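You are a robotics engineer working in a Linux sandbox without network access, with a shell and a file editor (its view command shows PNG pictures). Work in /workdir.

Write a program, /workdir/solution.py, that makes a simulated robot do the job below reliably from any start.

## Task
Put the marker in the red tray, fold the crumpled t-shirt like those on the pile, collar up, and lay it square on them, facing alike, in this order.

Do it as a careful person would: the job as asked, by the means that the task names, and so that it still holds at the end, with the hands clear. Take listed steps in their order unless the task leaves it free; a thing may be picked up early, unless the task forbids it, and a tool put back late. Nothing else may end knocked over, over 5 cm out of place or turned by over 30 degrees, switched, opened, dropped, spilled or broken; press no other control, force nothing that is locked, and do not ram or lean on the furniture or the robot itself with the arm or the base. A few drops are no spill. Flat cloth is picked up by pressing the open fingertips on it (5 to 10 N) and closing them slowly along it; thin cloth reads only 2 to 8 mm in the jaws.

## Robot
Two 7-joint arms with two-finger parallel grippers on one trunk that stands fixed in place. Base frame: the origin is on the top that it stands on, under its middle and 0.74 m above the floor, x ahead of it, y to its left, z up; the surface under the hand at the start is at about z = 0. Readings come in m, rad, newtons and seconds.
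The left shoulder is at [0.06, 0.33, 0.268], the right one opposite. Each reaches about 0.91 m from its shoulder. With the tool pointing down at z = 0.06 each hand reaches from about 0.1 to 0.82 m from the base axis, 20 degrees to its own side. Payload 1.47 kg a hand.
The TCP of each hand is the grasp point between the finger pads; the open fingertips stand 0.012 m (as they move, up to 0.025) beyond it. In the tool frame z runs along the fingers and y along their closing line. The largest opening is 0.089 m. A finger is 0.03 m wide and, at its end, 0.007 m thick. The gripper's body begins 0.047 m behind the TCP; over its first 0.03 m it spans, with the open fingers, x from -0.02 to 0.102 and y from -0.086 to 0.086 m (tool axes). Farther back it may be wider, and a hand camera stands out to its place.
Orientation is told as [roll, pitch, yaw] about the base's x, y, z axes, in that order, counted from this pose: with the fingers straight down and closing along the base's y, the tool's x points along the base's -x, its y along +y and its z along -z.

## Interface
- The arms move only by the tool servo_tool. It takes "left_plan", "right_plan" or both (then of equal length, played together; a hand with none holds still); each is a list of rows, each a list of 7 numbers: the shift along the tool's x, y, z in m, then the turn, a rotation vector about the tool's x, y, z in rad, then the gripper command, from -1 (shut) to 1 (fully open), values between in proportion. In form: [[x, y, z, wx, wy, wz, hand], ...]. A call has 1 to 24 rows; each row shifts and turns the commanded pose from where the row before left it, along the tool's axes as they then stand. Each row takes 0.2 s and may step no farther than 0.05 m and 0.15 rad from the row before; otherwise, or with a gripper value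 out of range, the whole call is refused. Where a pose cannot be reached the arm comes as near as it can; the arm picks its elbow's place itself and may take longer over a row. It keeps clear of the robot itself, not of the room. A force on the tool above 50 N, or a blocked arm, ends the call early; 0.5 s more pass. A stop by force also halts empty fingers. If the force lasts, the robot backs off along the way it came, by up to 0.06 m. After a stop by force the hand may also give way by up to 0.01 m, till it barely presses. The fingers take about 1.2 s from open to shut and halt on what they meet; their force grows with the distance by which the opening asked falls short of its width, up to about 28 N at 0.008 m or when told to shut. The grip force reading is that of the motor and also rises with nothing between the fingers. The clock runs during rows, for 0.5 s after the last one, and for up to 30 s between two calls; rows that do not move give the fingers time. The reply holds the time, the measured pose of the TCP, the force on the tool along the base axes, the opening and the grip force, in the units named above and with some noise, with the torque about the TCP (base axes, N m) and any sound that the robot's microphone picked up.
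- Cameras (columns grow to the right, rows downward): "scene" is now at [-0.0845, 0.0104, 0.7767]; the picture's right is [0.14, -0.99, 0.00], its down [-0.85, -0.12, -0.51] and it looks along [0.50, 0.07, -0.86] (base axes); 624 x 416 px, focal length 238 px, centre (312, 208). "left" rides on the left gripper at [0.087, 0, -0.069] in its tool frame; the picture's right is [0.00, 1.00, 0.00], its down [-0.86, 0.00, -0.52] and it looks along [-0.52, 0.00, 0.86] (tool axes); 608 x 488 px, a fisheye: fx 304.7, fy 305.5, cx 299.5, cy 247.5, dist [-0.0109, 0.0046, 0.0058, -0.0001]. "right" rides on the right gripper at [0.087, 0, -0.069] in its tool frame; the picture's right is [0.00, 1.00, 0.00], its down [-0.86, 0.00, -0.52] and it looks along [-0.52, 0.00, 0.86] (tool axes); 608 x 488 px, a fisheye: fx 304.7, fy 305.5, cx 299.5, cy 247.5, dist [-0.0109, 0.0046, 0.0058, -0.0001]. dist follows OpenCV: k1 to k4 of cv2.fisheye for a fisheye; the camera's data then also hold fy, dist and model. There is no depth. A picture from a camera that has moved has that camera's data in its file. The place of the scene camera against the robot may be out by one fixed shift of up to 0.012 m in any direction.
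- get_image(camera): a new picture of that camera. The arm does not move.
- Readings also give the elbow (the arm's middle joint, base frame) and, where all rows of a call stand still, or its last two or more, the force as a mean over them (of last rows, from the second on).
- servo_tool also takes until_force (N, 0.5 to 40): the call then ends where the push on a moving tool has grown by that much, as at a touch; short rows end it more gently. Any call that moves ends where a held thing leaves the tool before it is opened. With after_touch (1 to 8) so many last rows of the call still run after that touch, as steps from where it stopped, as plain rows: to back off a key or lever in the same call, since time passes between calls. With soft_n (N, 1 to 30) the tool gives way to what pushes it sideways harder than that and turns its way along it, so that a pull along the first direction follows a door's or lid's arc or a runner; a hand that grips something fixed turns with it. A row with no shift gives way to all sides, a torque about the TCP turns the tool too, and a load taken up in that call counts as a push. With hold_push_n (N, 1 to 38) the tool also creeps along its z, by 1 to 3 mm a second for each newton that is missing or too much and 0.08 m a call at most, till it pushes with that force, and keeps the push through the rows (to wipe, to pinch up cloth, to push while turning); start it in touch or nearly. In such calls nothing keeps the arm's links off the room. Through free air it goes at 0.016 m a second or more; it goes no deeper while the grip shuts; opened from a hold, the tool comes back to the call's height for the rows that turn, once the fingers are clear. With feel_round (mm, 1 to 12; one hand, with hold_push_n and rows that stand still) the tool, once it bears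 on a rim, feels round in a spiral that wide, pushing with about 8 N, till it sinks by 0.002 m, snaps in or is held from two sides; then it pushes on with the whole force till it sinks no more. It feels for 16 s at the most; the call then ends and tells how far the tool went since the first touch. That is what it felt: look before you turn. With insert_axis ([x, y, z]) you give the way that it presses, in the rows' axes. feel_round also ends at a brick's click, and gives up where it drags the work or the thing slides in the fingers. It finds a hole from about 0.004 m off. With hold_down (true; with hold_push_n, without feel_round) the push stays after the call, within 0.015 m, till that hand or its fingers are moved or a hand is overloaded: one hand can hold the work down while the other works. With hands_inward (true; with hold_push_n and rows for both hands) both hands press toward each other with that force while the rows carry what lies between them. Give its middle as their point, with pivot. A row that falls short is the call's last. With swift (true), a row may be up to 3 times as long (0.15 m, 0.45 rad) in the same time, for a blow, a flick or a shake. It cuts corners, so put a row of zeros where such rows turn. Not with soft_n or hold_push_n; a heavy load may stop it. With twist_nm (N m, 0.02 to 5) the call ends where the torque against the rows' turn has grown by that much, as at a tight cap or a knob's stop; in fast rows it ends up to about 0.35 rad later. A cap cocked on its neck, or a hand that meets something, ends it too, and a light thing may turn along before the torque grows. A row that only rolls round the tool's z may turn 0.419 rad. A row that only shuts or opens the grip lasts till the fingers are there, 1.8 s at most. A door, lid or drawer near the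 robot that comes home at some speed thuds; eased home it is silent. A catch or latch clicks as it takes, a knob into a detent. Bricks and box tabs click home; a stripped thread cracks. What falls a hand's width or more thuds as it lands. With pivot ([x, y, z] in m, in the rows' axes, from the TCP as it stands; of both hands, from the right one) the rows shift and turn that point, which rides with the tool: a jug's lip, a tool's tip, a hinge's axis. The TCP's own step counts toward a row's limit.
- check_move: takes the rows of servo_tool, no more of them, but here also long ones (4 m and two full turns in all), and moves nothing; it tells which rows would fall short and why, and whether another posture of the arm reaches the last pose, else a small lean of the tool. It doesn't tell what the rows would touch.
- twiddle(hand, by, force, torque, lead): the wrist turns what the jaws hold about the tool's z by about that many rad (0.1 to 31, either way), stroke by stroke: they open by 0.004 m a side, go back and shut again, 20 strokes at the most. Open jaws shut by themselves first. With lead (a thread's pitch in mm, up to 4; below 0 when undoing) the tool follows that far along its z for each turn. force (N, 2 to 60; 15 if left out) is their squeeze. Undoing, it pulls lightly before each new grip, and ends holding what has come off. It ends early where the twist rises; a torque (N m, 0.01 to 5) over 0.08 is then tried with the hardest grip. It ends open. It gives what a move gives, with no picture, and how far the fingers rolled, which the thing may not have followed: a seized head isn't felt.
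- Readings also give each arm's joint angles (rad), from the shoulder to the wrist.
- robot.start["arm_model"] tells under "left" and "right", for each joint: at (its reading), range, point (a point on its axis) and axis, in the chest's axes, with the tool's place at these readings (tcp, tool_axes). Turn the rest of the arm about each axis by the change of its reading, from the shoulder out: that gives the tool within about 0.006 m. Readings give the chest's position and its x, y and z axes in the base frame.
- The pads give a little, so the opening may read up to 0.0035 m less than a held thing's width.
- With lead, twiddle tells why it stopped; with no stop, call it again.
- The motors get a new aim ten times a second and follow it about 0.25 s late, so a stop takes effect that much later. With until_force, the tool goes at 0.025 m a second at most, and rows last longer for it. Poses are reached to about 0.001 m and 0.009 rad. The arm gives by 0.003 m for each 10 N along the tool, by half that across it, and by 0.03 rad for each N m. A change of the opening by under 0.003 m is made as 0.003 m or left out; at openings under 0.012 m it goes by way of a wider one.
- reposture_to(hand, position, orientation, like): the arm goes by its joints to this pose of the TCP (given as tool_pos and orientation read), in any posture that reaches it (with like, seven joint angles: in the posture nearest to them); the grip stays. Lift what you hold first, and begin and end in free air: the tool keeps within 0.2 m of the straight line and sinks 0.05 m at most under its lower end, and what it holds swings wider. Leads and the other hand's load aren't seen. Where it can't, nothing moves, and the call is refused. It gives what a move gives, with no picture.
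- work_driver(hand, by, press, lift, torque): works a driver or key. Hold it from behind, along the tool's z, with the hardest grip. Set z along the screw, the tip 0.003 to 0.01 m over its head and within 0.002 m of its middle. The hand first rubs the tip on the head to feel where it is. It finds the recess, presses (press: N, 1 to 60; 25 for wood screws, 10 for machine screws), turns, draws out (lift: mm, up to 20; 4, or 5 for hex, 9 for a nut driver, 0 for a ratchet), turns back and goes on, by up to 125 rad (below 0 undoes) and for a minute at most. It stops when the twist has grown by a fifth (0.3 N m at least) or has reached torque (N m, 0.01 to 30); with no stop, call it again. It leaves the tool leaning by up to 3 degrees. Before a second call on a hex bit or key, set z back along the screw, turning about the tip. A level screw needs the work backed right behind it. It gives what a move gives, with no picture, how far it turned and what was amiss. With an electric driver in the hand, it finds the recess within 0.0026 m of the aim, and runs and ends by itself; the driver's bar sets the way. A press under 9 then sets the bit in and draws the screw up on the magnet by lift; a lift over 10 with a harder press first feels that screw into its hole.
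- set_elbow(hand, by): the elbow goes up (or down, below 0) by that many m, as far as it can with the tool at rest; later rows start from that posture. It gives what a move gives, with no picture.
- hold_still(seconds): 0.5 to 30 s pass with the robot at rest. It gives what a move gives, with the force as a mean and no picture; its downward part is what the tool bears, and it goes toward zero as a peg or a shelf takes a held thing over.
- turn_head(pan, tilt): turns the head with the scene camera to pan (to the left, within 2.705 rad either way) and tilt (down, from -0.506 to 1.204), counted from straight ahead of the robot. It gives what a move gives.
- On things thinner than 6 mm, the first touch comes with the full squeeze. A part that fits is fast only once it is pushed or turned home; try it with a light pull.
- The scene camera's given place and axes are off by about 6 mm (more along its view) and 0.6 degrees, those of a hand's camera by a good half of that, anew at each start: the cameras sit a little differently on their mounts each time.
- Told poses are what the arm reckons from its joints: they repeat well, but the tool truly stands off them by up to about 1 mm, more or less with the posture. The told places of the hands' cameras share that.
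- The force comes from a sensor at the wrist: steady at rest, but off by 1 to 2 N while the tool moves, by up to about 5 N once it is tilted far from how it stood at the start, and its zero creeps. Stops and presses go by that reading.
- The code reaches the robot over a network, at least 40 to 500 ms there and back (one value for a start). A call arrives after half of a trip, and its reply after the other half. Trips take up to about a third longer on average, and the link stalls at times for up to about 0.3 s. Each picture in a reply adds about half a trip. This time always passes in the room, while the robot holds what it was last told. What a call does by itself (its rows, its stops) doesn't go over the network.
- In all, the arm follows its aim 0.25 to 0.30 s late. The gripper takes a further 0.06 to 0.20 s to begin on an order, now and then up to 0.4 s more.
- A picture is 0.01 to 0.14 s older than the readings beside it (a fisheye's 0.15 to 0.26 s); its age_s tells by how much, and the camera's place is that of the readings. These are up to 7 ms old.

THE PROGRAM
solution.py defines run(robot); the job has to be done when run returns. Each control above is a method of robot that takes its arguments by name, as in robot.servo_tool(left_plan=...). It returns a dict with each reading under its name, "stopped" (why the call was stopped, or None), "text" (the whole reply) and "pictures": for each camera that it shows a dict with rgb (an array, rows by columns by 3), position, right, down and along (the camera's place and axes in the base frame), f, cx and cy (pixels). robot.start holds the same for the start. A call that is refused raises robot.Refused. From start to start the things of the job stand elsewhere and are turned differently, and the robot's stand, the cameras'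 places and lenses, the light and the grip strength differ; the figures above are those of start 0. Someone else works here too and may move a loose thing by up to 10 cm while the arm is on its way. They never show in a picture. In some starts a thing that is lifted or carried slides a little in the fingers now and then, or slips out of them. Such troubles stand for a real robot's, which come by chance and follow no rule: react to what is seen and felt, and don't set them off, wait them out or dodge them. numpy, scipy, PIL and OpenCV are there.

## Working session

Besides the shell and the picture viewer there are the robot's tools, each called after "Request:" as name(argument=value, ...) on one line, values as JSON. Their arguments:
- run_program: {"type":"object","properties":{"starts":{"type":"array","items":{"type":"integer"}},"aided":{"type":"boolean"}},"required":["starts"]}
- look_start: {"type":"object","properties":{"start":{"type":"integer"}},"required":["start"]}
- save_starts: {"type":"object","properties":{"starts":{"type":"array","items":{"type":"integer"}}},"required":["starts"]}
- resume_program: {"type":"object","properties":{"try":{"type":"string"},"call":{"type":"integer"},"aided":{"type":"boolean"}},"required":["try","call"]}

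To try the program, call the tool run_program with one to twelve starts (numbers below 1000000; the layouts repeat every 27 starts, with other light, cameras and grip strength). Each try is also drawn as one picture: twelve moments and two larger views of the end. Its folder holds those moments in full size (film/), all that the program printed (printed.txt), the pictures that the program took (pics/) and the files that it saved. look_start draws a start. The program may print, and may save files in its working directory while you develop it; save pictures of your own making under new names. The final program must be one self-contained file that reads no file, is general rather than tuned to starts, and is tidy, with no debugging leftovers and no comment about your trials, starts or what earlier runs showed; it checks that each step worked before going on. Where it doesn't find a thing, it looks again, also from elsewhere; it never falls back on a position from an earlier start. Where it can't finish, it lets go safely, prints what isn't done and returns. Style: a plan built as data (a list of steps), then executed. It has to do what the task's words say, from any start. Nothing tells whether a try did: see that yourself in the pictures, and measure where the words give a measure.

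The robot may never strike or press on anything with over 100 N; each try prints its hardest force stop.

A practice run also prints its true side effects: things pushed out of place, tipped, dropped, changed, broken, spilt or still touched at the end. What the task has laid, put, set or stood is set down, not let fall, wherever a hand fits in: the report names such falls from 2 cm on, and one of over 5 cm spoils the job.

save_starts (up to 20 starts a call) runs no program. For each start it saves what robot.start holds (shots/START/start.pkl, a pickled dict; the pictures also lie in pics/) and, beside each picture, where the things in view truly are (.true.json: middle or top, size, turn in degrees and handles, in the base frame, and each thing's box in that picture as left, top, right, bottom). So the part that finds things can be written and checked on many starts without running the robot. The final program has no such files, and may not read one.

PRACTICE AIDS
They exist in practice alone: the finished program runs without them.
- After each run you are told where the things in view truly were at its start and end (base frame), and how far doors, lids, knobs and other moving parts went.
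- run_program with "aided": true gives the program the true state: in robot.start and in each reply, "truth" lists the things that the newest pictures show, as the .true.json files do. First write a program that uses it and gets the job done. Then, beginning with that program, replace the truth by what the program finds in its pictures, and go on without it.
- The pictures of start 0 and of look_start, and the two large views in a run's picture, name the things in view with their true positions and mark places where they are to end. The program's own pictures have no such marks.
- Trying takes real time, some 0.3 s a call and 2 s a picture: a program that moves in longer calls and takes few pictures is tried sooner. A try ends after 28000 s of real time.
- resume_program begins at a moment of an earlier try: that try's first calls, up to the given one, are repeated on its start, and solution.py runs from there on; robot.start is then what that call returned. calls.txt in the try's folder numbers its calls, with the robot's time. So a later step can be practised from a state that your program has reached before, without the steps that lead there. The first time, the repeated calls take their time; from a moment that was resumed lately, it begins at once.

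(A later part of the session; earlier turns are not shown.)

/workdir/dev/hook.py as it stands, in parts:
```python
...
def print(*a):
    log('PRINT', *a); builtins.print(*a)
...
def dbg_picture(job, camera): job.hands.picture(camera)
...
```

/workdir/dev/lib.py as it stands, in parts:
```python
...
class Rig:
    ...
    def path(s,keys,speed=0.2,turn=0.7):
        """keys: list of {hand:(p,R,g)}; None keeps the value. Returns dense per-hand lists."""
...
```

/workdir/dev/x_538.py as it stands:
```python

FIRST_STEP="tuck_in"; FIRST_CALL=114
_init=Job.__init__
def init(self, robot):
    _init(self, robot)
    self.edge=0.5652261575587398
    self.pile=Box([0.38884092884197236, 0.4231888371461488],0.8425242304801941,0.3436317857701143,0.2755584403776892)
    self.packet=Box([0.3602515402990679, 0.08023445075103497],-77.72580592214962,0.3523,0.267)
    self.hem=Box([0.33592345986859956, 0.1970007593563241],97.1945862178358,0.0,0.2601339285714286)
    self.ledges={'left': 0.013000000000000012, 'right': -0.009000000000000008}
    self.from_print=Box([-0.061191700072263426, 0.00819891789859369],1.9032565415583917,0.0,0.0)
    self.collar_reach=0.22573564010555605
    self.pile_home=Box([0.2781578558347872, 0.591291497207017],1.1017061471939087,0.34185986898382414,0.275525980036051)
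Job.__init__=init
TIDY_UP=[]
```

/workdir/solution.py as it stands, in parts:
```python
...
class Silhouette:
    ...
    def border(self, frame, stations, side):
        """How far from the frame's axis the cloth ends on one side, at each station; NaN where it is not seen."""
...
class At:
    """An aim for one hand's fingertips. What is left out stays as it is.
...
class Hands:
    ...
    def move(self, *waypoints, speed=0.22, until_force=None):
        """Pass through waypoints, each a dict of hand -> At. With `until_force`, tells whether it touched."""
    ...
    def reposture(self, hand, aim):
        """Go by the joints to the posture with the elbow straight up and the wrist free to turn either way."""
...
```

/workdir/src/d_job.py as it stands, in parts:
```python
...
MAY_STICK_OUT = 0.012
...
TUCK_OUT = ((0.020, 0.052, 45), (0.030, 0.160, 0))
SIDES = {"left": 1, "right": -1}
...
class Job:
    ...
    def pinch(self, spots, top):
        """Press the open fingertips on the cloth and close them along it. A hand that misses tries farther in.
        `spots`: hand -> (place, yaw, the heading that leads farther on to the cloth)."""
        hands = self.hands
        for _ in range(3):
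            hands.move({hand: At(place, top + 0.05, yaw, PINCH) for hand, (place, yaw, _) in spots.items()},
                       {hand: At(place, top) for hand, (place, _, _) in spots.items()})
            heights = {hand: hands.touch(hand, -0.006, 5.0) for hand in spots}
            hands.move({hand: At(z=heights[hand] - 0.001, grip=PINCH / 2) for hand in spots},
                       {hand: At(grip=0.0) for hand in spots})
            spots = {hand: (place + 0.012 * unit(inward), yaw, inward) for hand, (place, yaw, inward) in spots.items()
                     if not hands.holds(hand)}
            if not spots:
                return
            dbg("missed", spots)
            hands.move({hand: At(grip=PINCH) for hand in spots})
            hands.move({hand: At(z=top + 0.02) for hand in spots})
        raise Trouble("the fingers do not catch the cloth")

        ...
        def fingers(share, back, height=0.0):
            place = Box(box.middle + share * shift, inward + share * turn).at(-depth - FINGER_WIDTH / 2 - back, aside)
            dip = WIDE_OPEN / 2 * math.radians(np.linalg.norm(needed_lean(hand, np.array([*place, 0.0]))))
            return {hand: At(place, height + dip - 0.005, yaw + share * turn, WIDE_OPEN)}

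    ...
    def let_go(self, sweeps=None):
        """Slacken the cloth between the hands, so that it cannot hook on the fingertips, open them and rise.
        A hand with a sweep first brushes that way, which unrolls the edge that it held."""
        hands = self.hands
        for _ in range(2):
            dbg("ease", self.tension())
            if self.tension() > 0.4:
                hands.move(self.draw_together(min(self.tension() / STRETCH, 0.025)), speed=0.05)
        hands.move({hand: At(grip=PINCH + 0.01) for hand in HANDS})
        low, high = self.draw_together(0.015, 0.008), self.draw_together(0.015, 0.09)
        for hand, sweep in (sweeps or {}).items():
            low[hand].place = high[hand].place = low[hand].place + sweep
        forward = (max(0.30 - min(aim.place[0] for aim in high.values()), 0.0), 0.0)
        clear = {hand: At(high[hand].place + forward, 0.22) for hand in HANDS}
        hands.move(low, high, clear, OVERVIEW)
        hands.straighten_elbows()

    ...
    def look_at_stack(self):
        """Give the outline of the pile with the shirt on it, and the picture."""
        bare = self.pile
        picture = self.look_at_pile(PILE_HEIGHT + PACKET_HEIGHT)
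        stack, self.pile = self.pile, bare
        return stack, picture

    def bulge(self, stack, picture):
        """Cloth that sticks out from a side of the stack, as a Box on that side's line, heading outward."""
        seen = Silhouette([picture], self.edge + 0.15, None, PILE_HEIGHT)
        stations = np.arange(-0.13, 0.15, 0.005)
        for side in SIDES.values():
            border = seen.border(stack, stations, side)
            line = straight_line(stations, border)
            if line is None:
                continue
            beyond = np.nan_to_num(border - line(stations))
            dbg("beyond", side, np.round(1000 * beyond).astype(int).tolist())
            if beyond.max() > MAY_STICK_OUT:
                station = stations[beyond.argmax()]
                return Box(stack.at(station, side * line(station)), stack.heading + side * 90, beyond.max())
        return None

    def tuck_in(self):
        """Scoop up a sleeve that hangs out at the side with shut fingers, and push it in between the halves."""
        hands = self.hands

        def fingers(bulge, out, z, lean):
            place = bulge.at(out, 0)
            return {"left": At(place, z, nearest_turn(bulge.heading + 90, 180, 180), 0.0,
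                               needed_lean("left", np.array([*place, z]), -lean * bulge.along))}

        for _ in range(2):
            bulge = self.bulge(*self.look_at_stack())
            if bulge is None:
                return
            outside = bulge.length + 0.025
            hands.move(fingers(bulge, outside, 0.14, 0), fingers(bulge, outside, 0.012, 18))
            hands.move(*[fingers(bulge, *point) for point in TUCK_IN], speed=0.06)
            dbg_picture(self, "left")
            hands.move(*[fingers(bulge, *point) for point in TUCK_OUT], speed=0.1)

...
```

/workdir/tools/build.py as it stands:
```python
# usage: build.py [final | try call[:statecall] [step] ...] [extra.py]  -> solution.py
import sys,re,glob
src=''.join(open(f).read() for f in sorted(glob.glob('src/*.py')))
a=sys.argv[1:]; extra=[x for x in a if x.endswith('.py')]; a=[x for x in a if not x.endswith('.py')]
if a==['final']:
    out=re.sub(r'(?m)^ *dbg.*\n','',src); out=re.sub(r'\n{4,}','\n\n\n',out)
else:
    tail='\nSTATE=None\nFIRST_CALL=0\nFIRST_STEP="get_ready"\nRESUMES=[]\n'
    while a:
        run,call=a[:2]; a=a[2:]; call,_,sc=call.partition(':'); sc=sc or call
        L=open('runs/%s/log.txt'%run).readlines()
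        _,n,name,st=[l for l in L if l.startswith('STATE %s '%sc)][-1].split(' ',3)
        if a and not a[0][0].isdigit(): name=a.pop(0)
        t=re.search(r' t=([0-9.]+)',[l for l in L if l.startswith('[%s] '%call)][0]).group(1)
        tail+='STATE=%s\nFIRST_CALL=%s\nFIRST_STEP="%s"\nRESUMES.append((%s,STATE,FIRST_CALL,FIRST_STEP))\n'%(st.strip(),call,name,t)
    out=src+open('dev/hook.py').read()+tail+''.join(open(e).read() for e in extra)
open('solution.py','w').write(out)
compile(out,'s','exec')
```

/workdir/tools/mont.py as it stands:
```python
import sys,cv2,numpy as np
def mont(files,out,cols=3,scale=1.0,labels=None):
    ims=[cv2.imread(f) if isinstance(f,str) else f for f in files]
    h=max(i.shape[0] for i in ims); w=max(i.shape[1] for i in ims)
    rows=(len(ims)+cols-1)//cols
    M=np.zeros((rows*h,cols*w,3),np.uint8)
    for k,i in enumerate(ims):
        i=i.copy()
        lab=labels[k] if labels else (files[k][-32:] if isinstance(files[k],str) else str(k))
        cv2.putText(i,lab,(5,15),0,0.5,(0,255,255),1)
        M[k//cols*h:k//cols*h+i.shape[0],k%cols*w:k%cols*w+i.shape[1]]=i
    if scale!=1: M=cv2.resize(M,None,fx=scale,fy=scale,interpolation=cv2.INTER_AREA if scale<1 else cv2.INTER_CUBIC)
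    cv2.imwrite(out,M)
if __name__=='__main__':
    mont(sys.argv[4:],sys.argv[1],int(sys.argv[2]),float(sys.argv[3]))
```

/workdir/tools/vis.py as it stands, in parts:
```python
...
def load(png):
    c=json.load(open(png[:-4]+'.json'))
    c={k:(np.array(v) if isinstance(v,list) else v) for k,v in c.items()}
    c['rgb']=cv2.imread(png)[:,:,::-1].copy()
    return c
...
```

```bash
cd /workdir && python3 - <<'E'
p='src/d_job.py'
s=open(p).read()
old='''        for _ in range(2):
            bulge = self.bulge(*self.look_at_stack())
            if bulge is None:
                return
            outside = bulge.length + 0.025
'''
new='''        for _ in range(3):
            bulge = self.bulge(*self.look_at_stack())
            if bulge is None or bulge.along[1] > 0:
                return
            outside = bulge.length + 0.025
            hands.reposture("left", At())
'''
assert old in s
s=s.replace(old,new)
old='''"""Scoop up a sleeve that hangs out at the side with shut fingers, and push it in between the halves."""'''
new='''"""Scoop up a sleeve that hangs out at the side with shut fingers, and push it in between the halves.
        Only the side away from the wall leaves room for the leaning hand."""'''
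assert old in s
s=s.replace(old,new)
s=s.replace("for side in SIDES.values():\n            border = seen.border(stack","for side in sorted(SIDES.values()):\n            border = seen.border(stack")
s=s.replace('''speed=0.06)
            dbg_picture(self, "left")
            hands.move(*[fingers(bulge, *point) for point in TUCK_OUT]''','''speed=0.06)
            hands.move(*[fingers(bulge, *point) for point in TUCK_OUT]''')
open(p,'w').write(s)
E
python3 tools/build.py final && cp solution.py dev/final_v7.py && python3 -m py_compile solution.py && diff dev/final_v6.py dev/final_v7.py; sed -i 's/^TIDY_UP=\[\]/TIDY_UP=TIDY_UP[1:]/' dev/x_538.py; python3 tools/build.py dev/x_538.py
```

```text
601a602,604
> MAY_STICK_OUT = 0.012
> TUCK_IN = ((0.012, 0.014, 18), (0.004, 0.032, 32), (0.002, 0.048, 45), (-0.045, 0.051, 45))
> TUCK_OUT = ((0.020, 0.052, 45), (0.030, 0.160, 0))
1250,1251c1253,1254
<     def check_stack(self):
<         """The print tells how the shirt lies on the pile, and the outline whether anything sticks out."""
---
>     def look_at_stack(self):
>         """Give the outline of the pile with the shirt on it, and the picture."""
1254a1258,1298
>         return stack, picture
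> 
>     def bulge(self, stack, picture):
>         """Cloth that sticks out from a side of the stack, as a Box on that side's line, heading outward."""
>         seen = Silhouette([picture], self.edge + 0.15, None, PILE_HEIGHT)
>         stations = np.arange(-0.13, 0.15, 0.005)
>         for side in sorted(SIDES.values()):
>             border = seen.border(stack, stations, side)
>             line = straight_line(stations, border)
>             if line is None:
>                 continue
>             beyond = np.nan_to_num(border - line(stations))
>             if beyond.max() > MAY_STICK_OUT:
>                 station = stations[beyond.argmax()]
>                 return Box(stack.at(station, side * line(station)), stack.heading + side * 90, beyond.max())
>         return None
> 
>     def tuck_in(self):
>         """Scoop up a sleeve that hangs out at the side with shut fingers, and push it in between the halves.
>         Only the side away from the wall leaves room for the leaning hand."""
>         hands = self.hands
> 
>         def fingers(bulge, out, z, lean):
>             place = bulge.at(out, 0)
>             return {"left": At(place, z, nearest_turn(bulge.heading + 90, 180, 180), 0.0,
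>                                needed_lean("left", np.array([*place, z]), -lean * bulge.along))}
> 
>         for _ in range(3):
>             bulge = self.bulge(*self.look_at_stack())
>             if bulge is None or bulge.along[1] > 0:
>                 return
>             outside = bulge.length + 0.025
>             hands.reposture("left", At())
>             hands.move(fingers(bulge, outside, 0.14, 0), fingers(bulge, outside, 0.012, 18))
>             hands.move(*[fingers(bulge, *point) for point in TUCK_IN], speed=0.06)
>             hands.move(*[fingers(bulge, *point) for point in TUCK_OUT], speed=0.1)
> 
>     def check_stack(self):
>         """The print tells how the shirt lies on the pile, and the outline whether anything sticks out."""
>         bare = self.pile
>         stack, picture = self.look_at_stack()
1262c1306
<         if max(stack.length - bare.length, stack.width - bare.width) > 0.04:
---
>         if max(stack.length - bare.length, stack.width - bare.width) > 0.04 or self.bulge(stack, picture):
1296a1341
>     Step("tuck in what sticks out", Job.tuck_in, None),
```

Request:
resume_program(try="062_start538", call=114)

```text
start 538: the program ran to its end; ended at 288 s after 23 calls; force stops 0; side effects: none; picture: runs/065_start538/film.png
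truly, at the start (base frame, m): marker middle [0.51, 0.491, 0.01], turned 93.0 degrees; red tray top [0.307, -0.252, 0.004], turned 103.0 degrees; blue work t-shirt middle [0.352, 0.154, 0.02], its own corners (two of the hem, then the upper outer ends) [[0.428, -0.099, 0.01], [0.367, 0.095, 0.001], [0.333, 0.195, 0.02], [0.362, -0.111, 0.006]], the middle of its top edge [0.324, 0.108, 0.002], 25% lying open; folded blue t-shirt middle [0.277, 0.589, 0.029], turned 91.0 degrees; folded blue t-shirt middle [0.271, 0.583, 0.01], turned 89.0 degrees; red tray middle [0.307, -0.252, 0.013], turned 103.0 degrees
truly, at the end (base frame, m): marker middle [0.313, -0.289, 0.014], turned -167.0 degrees; red tray top [0.308, -0.29, 0.004], turned 103.0 degrees; blue work t-shirt middle [0.313, 0.594, 0.054], its own corners (two of the hem, then the upper outer ends) [[0.18, 0.532, 0.044], [0.188, 0.645, 0.047], [0.286, 0.704, 0.067], [0.269, 0.476, 0.064]], the middle of its top edge [0.144, 0.595, 0.041], 26% lying open; folded blue t-shirt middle [0.3, 0.599, 0.029], turned 93.0 degrees; folded blue t-shirt middle [0.294, 0.593, 0.01], turned 90.0 degrees
Done: the marker is in the tray, and the shirt lies folded on the pile.
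```

```bash
cd /workdir && cp dev/final_v6.py solution.py; R=$(ls -d runs/06*_start538 | tail -1); echo $R; grep -E "beyond -1|laid|Could|stopped|PRINT pile" $R/log.txt | cut -c1-200; python3 - $R <<'E'
import sys,glob
sys.path.insert(0,'tools')
from vis import *
fs=sorted(glob.glob(sys.argv[1]+'/pics/*.png'))[-6:]
ims=[load(f)['rgb'][:,:,::-1].copy() for f in fs]
mont(ims,'v/m1.png',3,1,labels=[f[-14:] for f in fs])
E
```

```text
runs/065_start538
PRINT pile [0.388 0.415] 0.0 0.3400000000000003 0.28600000000000025
PRINT beyond -1 [0, -2, -2, -2, -3, -3, -5, -5, -5, -5, -4, 3, 6, 11, 14, 15, 15, 15, 15, 15, 13, 10, 10, 8, 6, 4, 1, -1, -1, -1, -1, -1, 0, 0, 0, 0, 0, -1, -1, -1, -1, 1, 1, 0, 0, 0, 0, 0, -1, -1, -1
PRINT pile [0.387 0.417] 0.0 0.3380000000000003 0.28200000000000025
PRINT beyond -1 [-1, 1, 0, 0, 0, 0, -1, -1, -1, -3, -4, 0, 5, 8, 10, 11, 13, 15, 15, 14, 12, 12, 10, 6, 3, 1, -1, -3, -4, -4, -2, -2, -3, -3, -1, -1, -1, -2, -2, 0, 0, -1, 0, 1, 1, 1, 0, 0, 0, 0, -1, 
PRINT pile [0.3863 0.421 ] 0.0 0.34058800000000367 0.27800000000000025
PRINT beyond -1 [1, 1, 0, 0, 0, 0, -1, -1, -1, -1, -2, -2, 2, 7, 7, 9, 9, 9, 11, 8, 8, 8, 6, 3, 1, -1, -3, -4, -4, -4, -4, -3, -3, -3, -1, -2, -2, -2, 0, -1, -1, 0, 1, 1, 0, 0, 0, 0, -1, -1, 1, 1, 2, 
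PRINT pile [0.386 0.421] 0.0 0.3400000000000003 0.27800000000000025
PRINT laid [-0.0115  0.0019] 0.1801130894731955 stack [-0.0029 -0.0021] -0.003631785770113971 0.0024415596223110736
PRINT beyond -1 [1, 0, 0, 0, 0, 0, -1, -1, -1, -1, -2, -2, 2, 7, 7, 9, 9, 9, 11, 8, 8, 6, 6, 3, 1, -1, -3, -4, -4, -4, -4, -3, -3, -3, -3, -1, -2, -2, -2, 0, -1, 0, 1, 1, 0, 0, 0, 0, 0, -1, 1, 1, 3, 2
PRINT pile [0.2998 0.5943] 1.9749339818954468 0.3398070688551036 0.27900658524522665
```

View /workdir/v/m1.png

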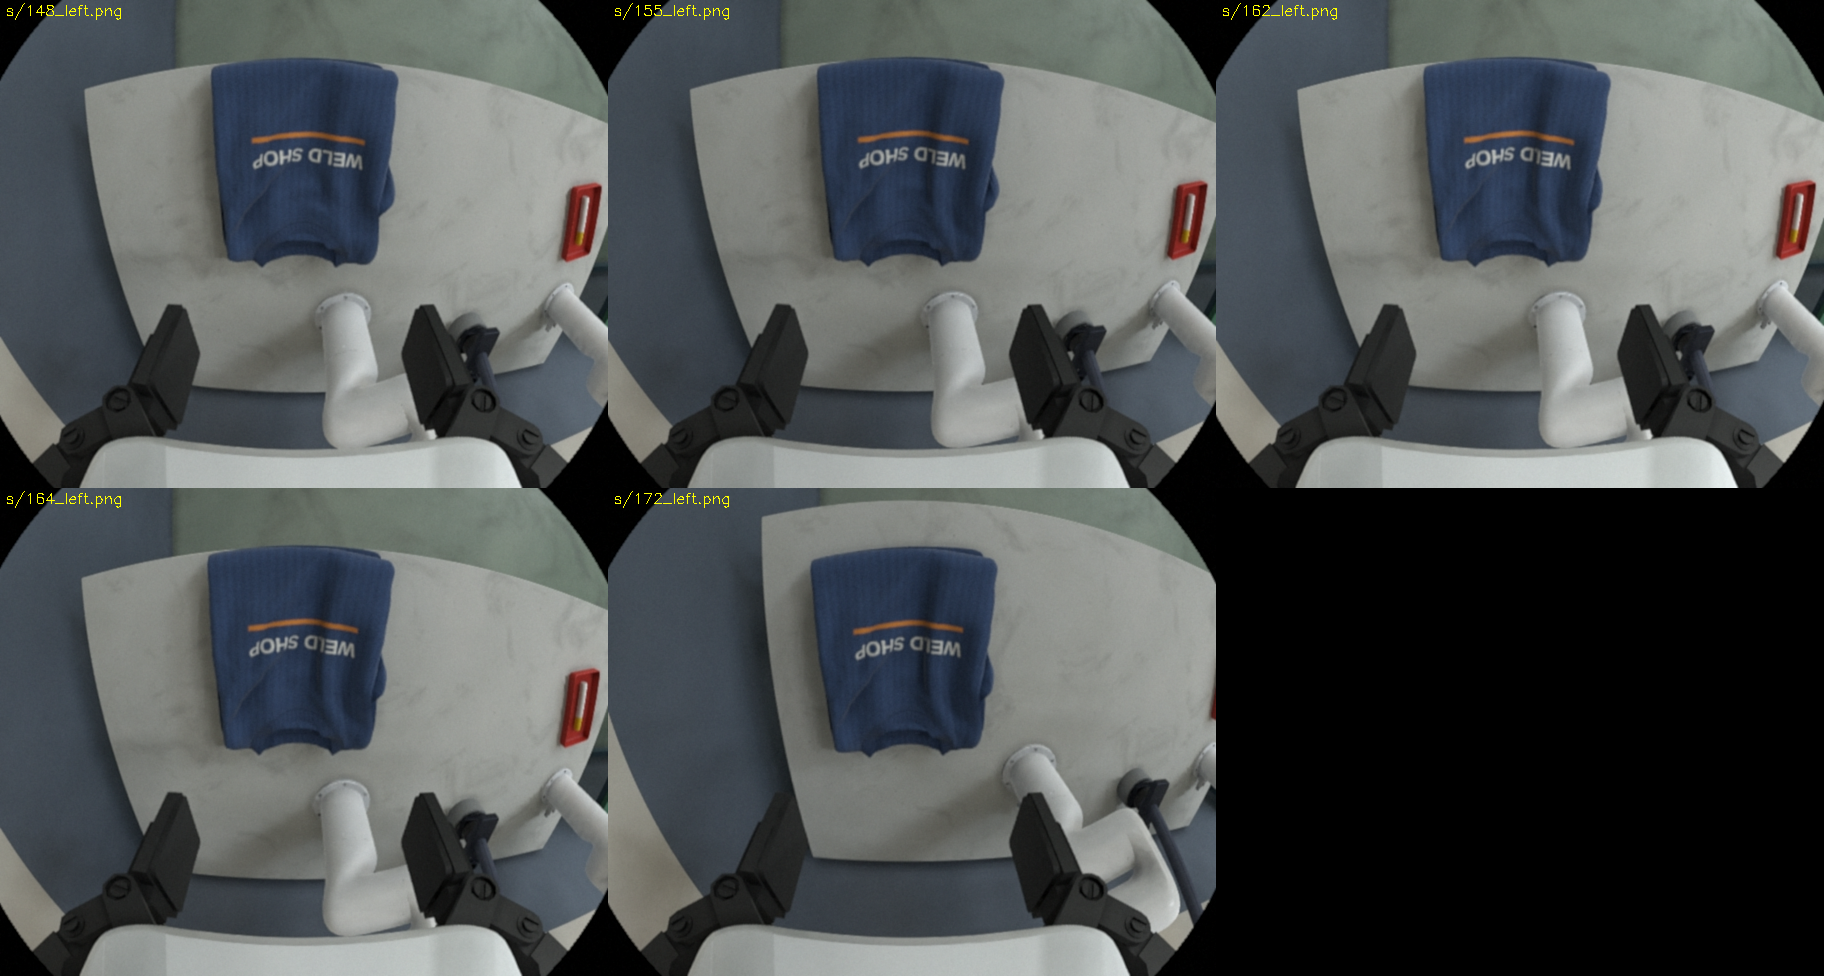

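```bash
cd /workdir && python3 - <<'E'
p='src/d_job.py'
s=open(p).read()
for old,new in [("MAY_STICK_OUT = 0.012","MAY_STICK_OUT, TUCKED = 0.012, 0.008"),
("def bulge(self, stack, picture):","def bulge(self, stack, picture, limit=MAY_STICK_OUT):"),
("if beyond.max() > MAY_STICK_OUT:","if beyond.max() > limit:"),
("""        for _ in range(3):
            bulge = self.bulge(*self.look_at_stack())""","""        for limit in (MAY_STICK_OUT, TUCKED, TUCKED):
            bulge = self.bulge(*self.look_at_stack(), limit)""")]:
    assert s.count(old)==1,old
    s=s.replace(old,new)
open(p,'w').write(s)
E
python3 tools/build.py final && cp solution.py dev/final_v8.py && python3 -m py_compile solution.py; python3 tools/build.py dev/x_538.py
```

```text
(no output)
```

Request:
resume_program(try="062_start538", call=114)

```text
start 538: the program ran to its end; ended at 298 s after 27 calls; force stops 0; side effects: none; picture: runs/066_start538/film.png
truly, at the start (base frame, m): marker middle [0.51, 0.491, 0.01], turned 93.0 degrees; red tray top [0.307, -0.252, 0.004], turned 103.0 degrees; blue work t-shirt middle [0.352, 0.154, 0.02], its own corners (two of the hem, then the upper outer ends) [[0.428, -0.099, 0.01], [0.367, 0.095, 0.001], [0.333, 0.195, 0.02], [0.362, -0.111, 0.006]], the middle of its top edge [0.324, 0.108, 0.002], 25% lying open; folded blue t-shirt middle [0.277, 0.589, 0.029], turned 91.0 degrees; folded blue t-shirt middle [0.271, 0.583, 0.01], turned 89.0 degrees; red tray middle [0.307, -0.252, 0.013], turned 103.0 degrees
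truly, at the end (base frame, m): marker middle [0.313, -0.289, 0.014], turned -167.0 degrees; red tray top [0.308, -0.29, 0.004], turned 103.0 degrees; blue work t-shirt middle [0.314, 0.597, 0.054], its own corners (two of the hem, then the upper outer ends) [[0.181, 0.535, 0.044], [0.19, 0.648, 0.047], [0.288, 0.707, 0.067], [0.273, 0.48, 0.066]], the middle of its top edge [0.145, 0.598, 0.041], 27% lying open; folded blue t-shirt middle [0.301, 0.602, 0.029], turned 92.0 degrees; folded blue t-shirt middle [0.295, 0.594, 0.01], turned 90.0 degrees
Done: the marker is in the tray, and the shirt lies folded on the pile.
```

```bash
cd /workdir && cp dev/final_v7.py solution.py; R=$(ls -d runs/06*_start538 | tail -1); echo $R; grep -E "beyond -1|laid|Could|stopped|PRINT pile" $R/log.txt | cut -c1-200; python3 - $R <<'E'
import sys,glob
sys.path.insert(0,'tools')
from vis import *
fs=sorted(glob.glob(sys.argv[1]+'/pics/*.png'))[-6:]
ims=[load(f)['rgb'][:,:,::-1].copy() for f in fs]
mont(ims,'v/m1.png',3,1,labels=[f[-14:] for f in fs])
E
```

```text
runs/066_start538
PRINT pile [0.3874 0.415 ] 0.0 0.33887999999999774 0.28600000000000025
PRINT beyond -1 [0, 0, -2, -2, -3, -3, -5, -5, -5, -5, -5, 0, 5, 10, 14, 15, 15, 15, 15, 15, 13, 12, 10, 8, 6, 4, 1, -1, -1, -1, -1, -1, 0, 0, 0, 0, 0, -1, -1, -1, -1, 1, 1, 0, 0, 0, 0, 0, -1, -1, -1,
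PRINT pile [0.388 0.418] 0.0 0.3400000000000003 0.28000000000000025
PRINT beyond -1 [-1, 1, 1, 0, 0, 0, 0, -1, -1, -3, -3, -1, 2, 9, 12, 14, 15, 15, 15, 15, 13, 10, 10, 6, 4, -1, -1, -3, -3, -4, -4, -2, -2, -2, -3, -3, -3, -1, -2, -1, 0, 0, 0, 1, 1, 1, 1, 0, 0, 0, 0, 
PRINT pile [0.386 0.419] 0.0 0.3400000000000003 0.28200000000000025
PRINT beyond -1 [-1, 1, 0, 0, 0, 0, 0, -1, -1, -2, -1, -1, 4, 8, 10, 10, 13, 14, 15, 15, 14, 12, 12, 8, 5, 1, -1, -3, -4, -4, -4, -2, -3, -3, -3, -1, -1, -2, -2, 0, 0, -1, 1, 1, 1, 0, 0, 0, 0, 0, -1, 
PRINT pile [0.386 0.423] 0.0 0.3400000000000003 0.27800000000000025
PRINT laid [-0.0122  0.0055] 0.1942731558708033 stack [-0.0028 -0.0001] -0.003631785770113971 0.0024415596223110736
PRINT beyond -1 [-1, 1, 1, 0, 0, 0, 0, 0, -1, -1, -3, -1, 2, 5, 6, 8, 9, 9, 11, 9, 10, 8, 6, 4, 1, -1, -3, -3, -3, -4, -4, -3, -2, -3, -3, -3, -1, -2, -2, 0, 0, -1, 1, 1, 1, 0, 0, 0, 0, 0, -1, 1, 1, 3
PRINT pile [0.2983 0.597 ] 1.7098139524459839 0.3402667919085492 0.28068094530058557
```

View /workdir/v/m1.png

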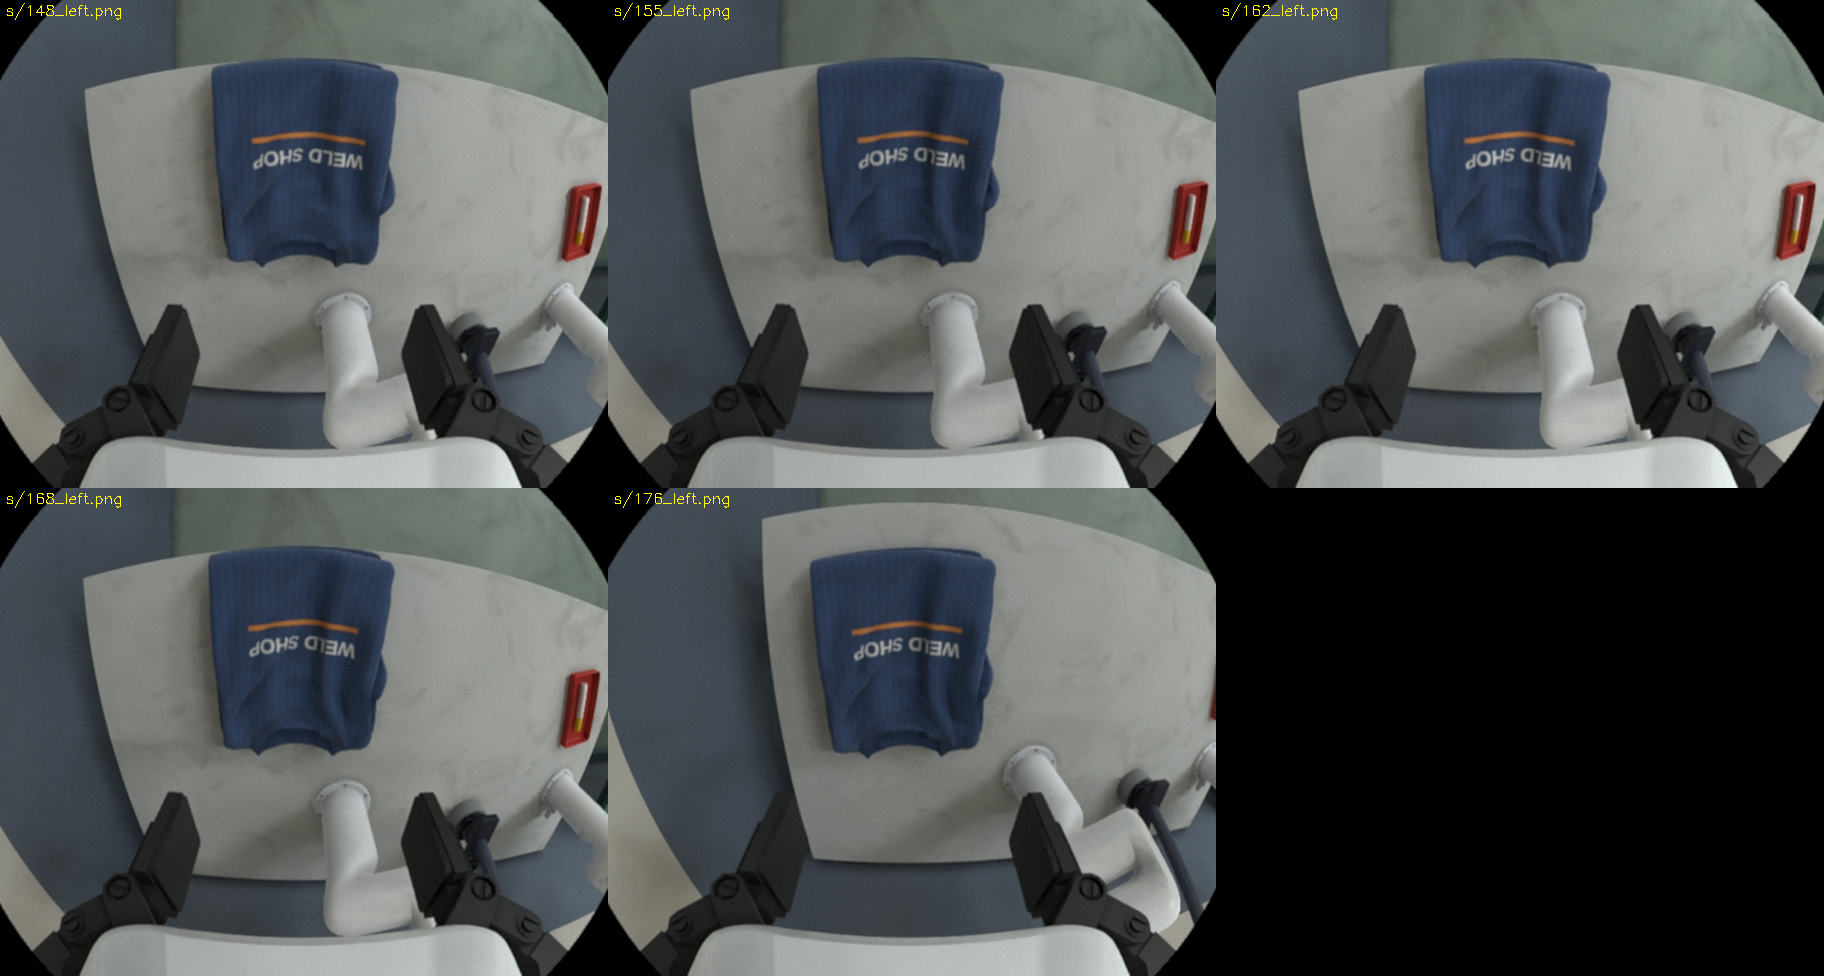

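```bash
cd /workdir && python3 tools/build.py final && cmp solution.py dev/final_v8.py && python3 -m py_compile solution.py && echo compiled; echo "dbg: $(grep -c dbg solution.py)"; echo "long: $(awk 'length>120' solution.py | wc -l)"; grep -nE "open\(|pickle|truth|imwrite|imread|np\.(load|save)|FIRST_|STATE" solution.py; python3 -c "
import solution as s
print([x.aim for x in s.PLAN][-4:], [x.aim for x in s.TIDY_UP], callable(s.run))"; python3 -m pyflakes solution.py 2>/dev/null; wc -l solution.py; diff dev/final_v6.py solution.py | grep -c '^<'
```

```text
compiled
dbg: 0
long: 0
['lift it', 'lay it on the pile', 'tuck in what sticks out', 'see that it lies square'] ['have the tray in its place, with the marker in it', 'have the pile in its place'] True
1386 solution.py
3
```

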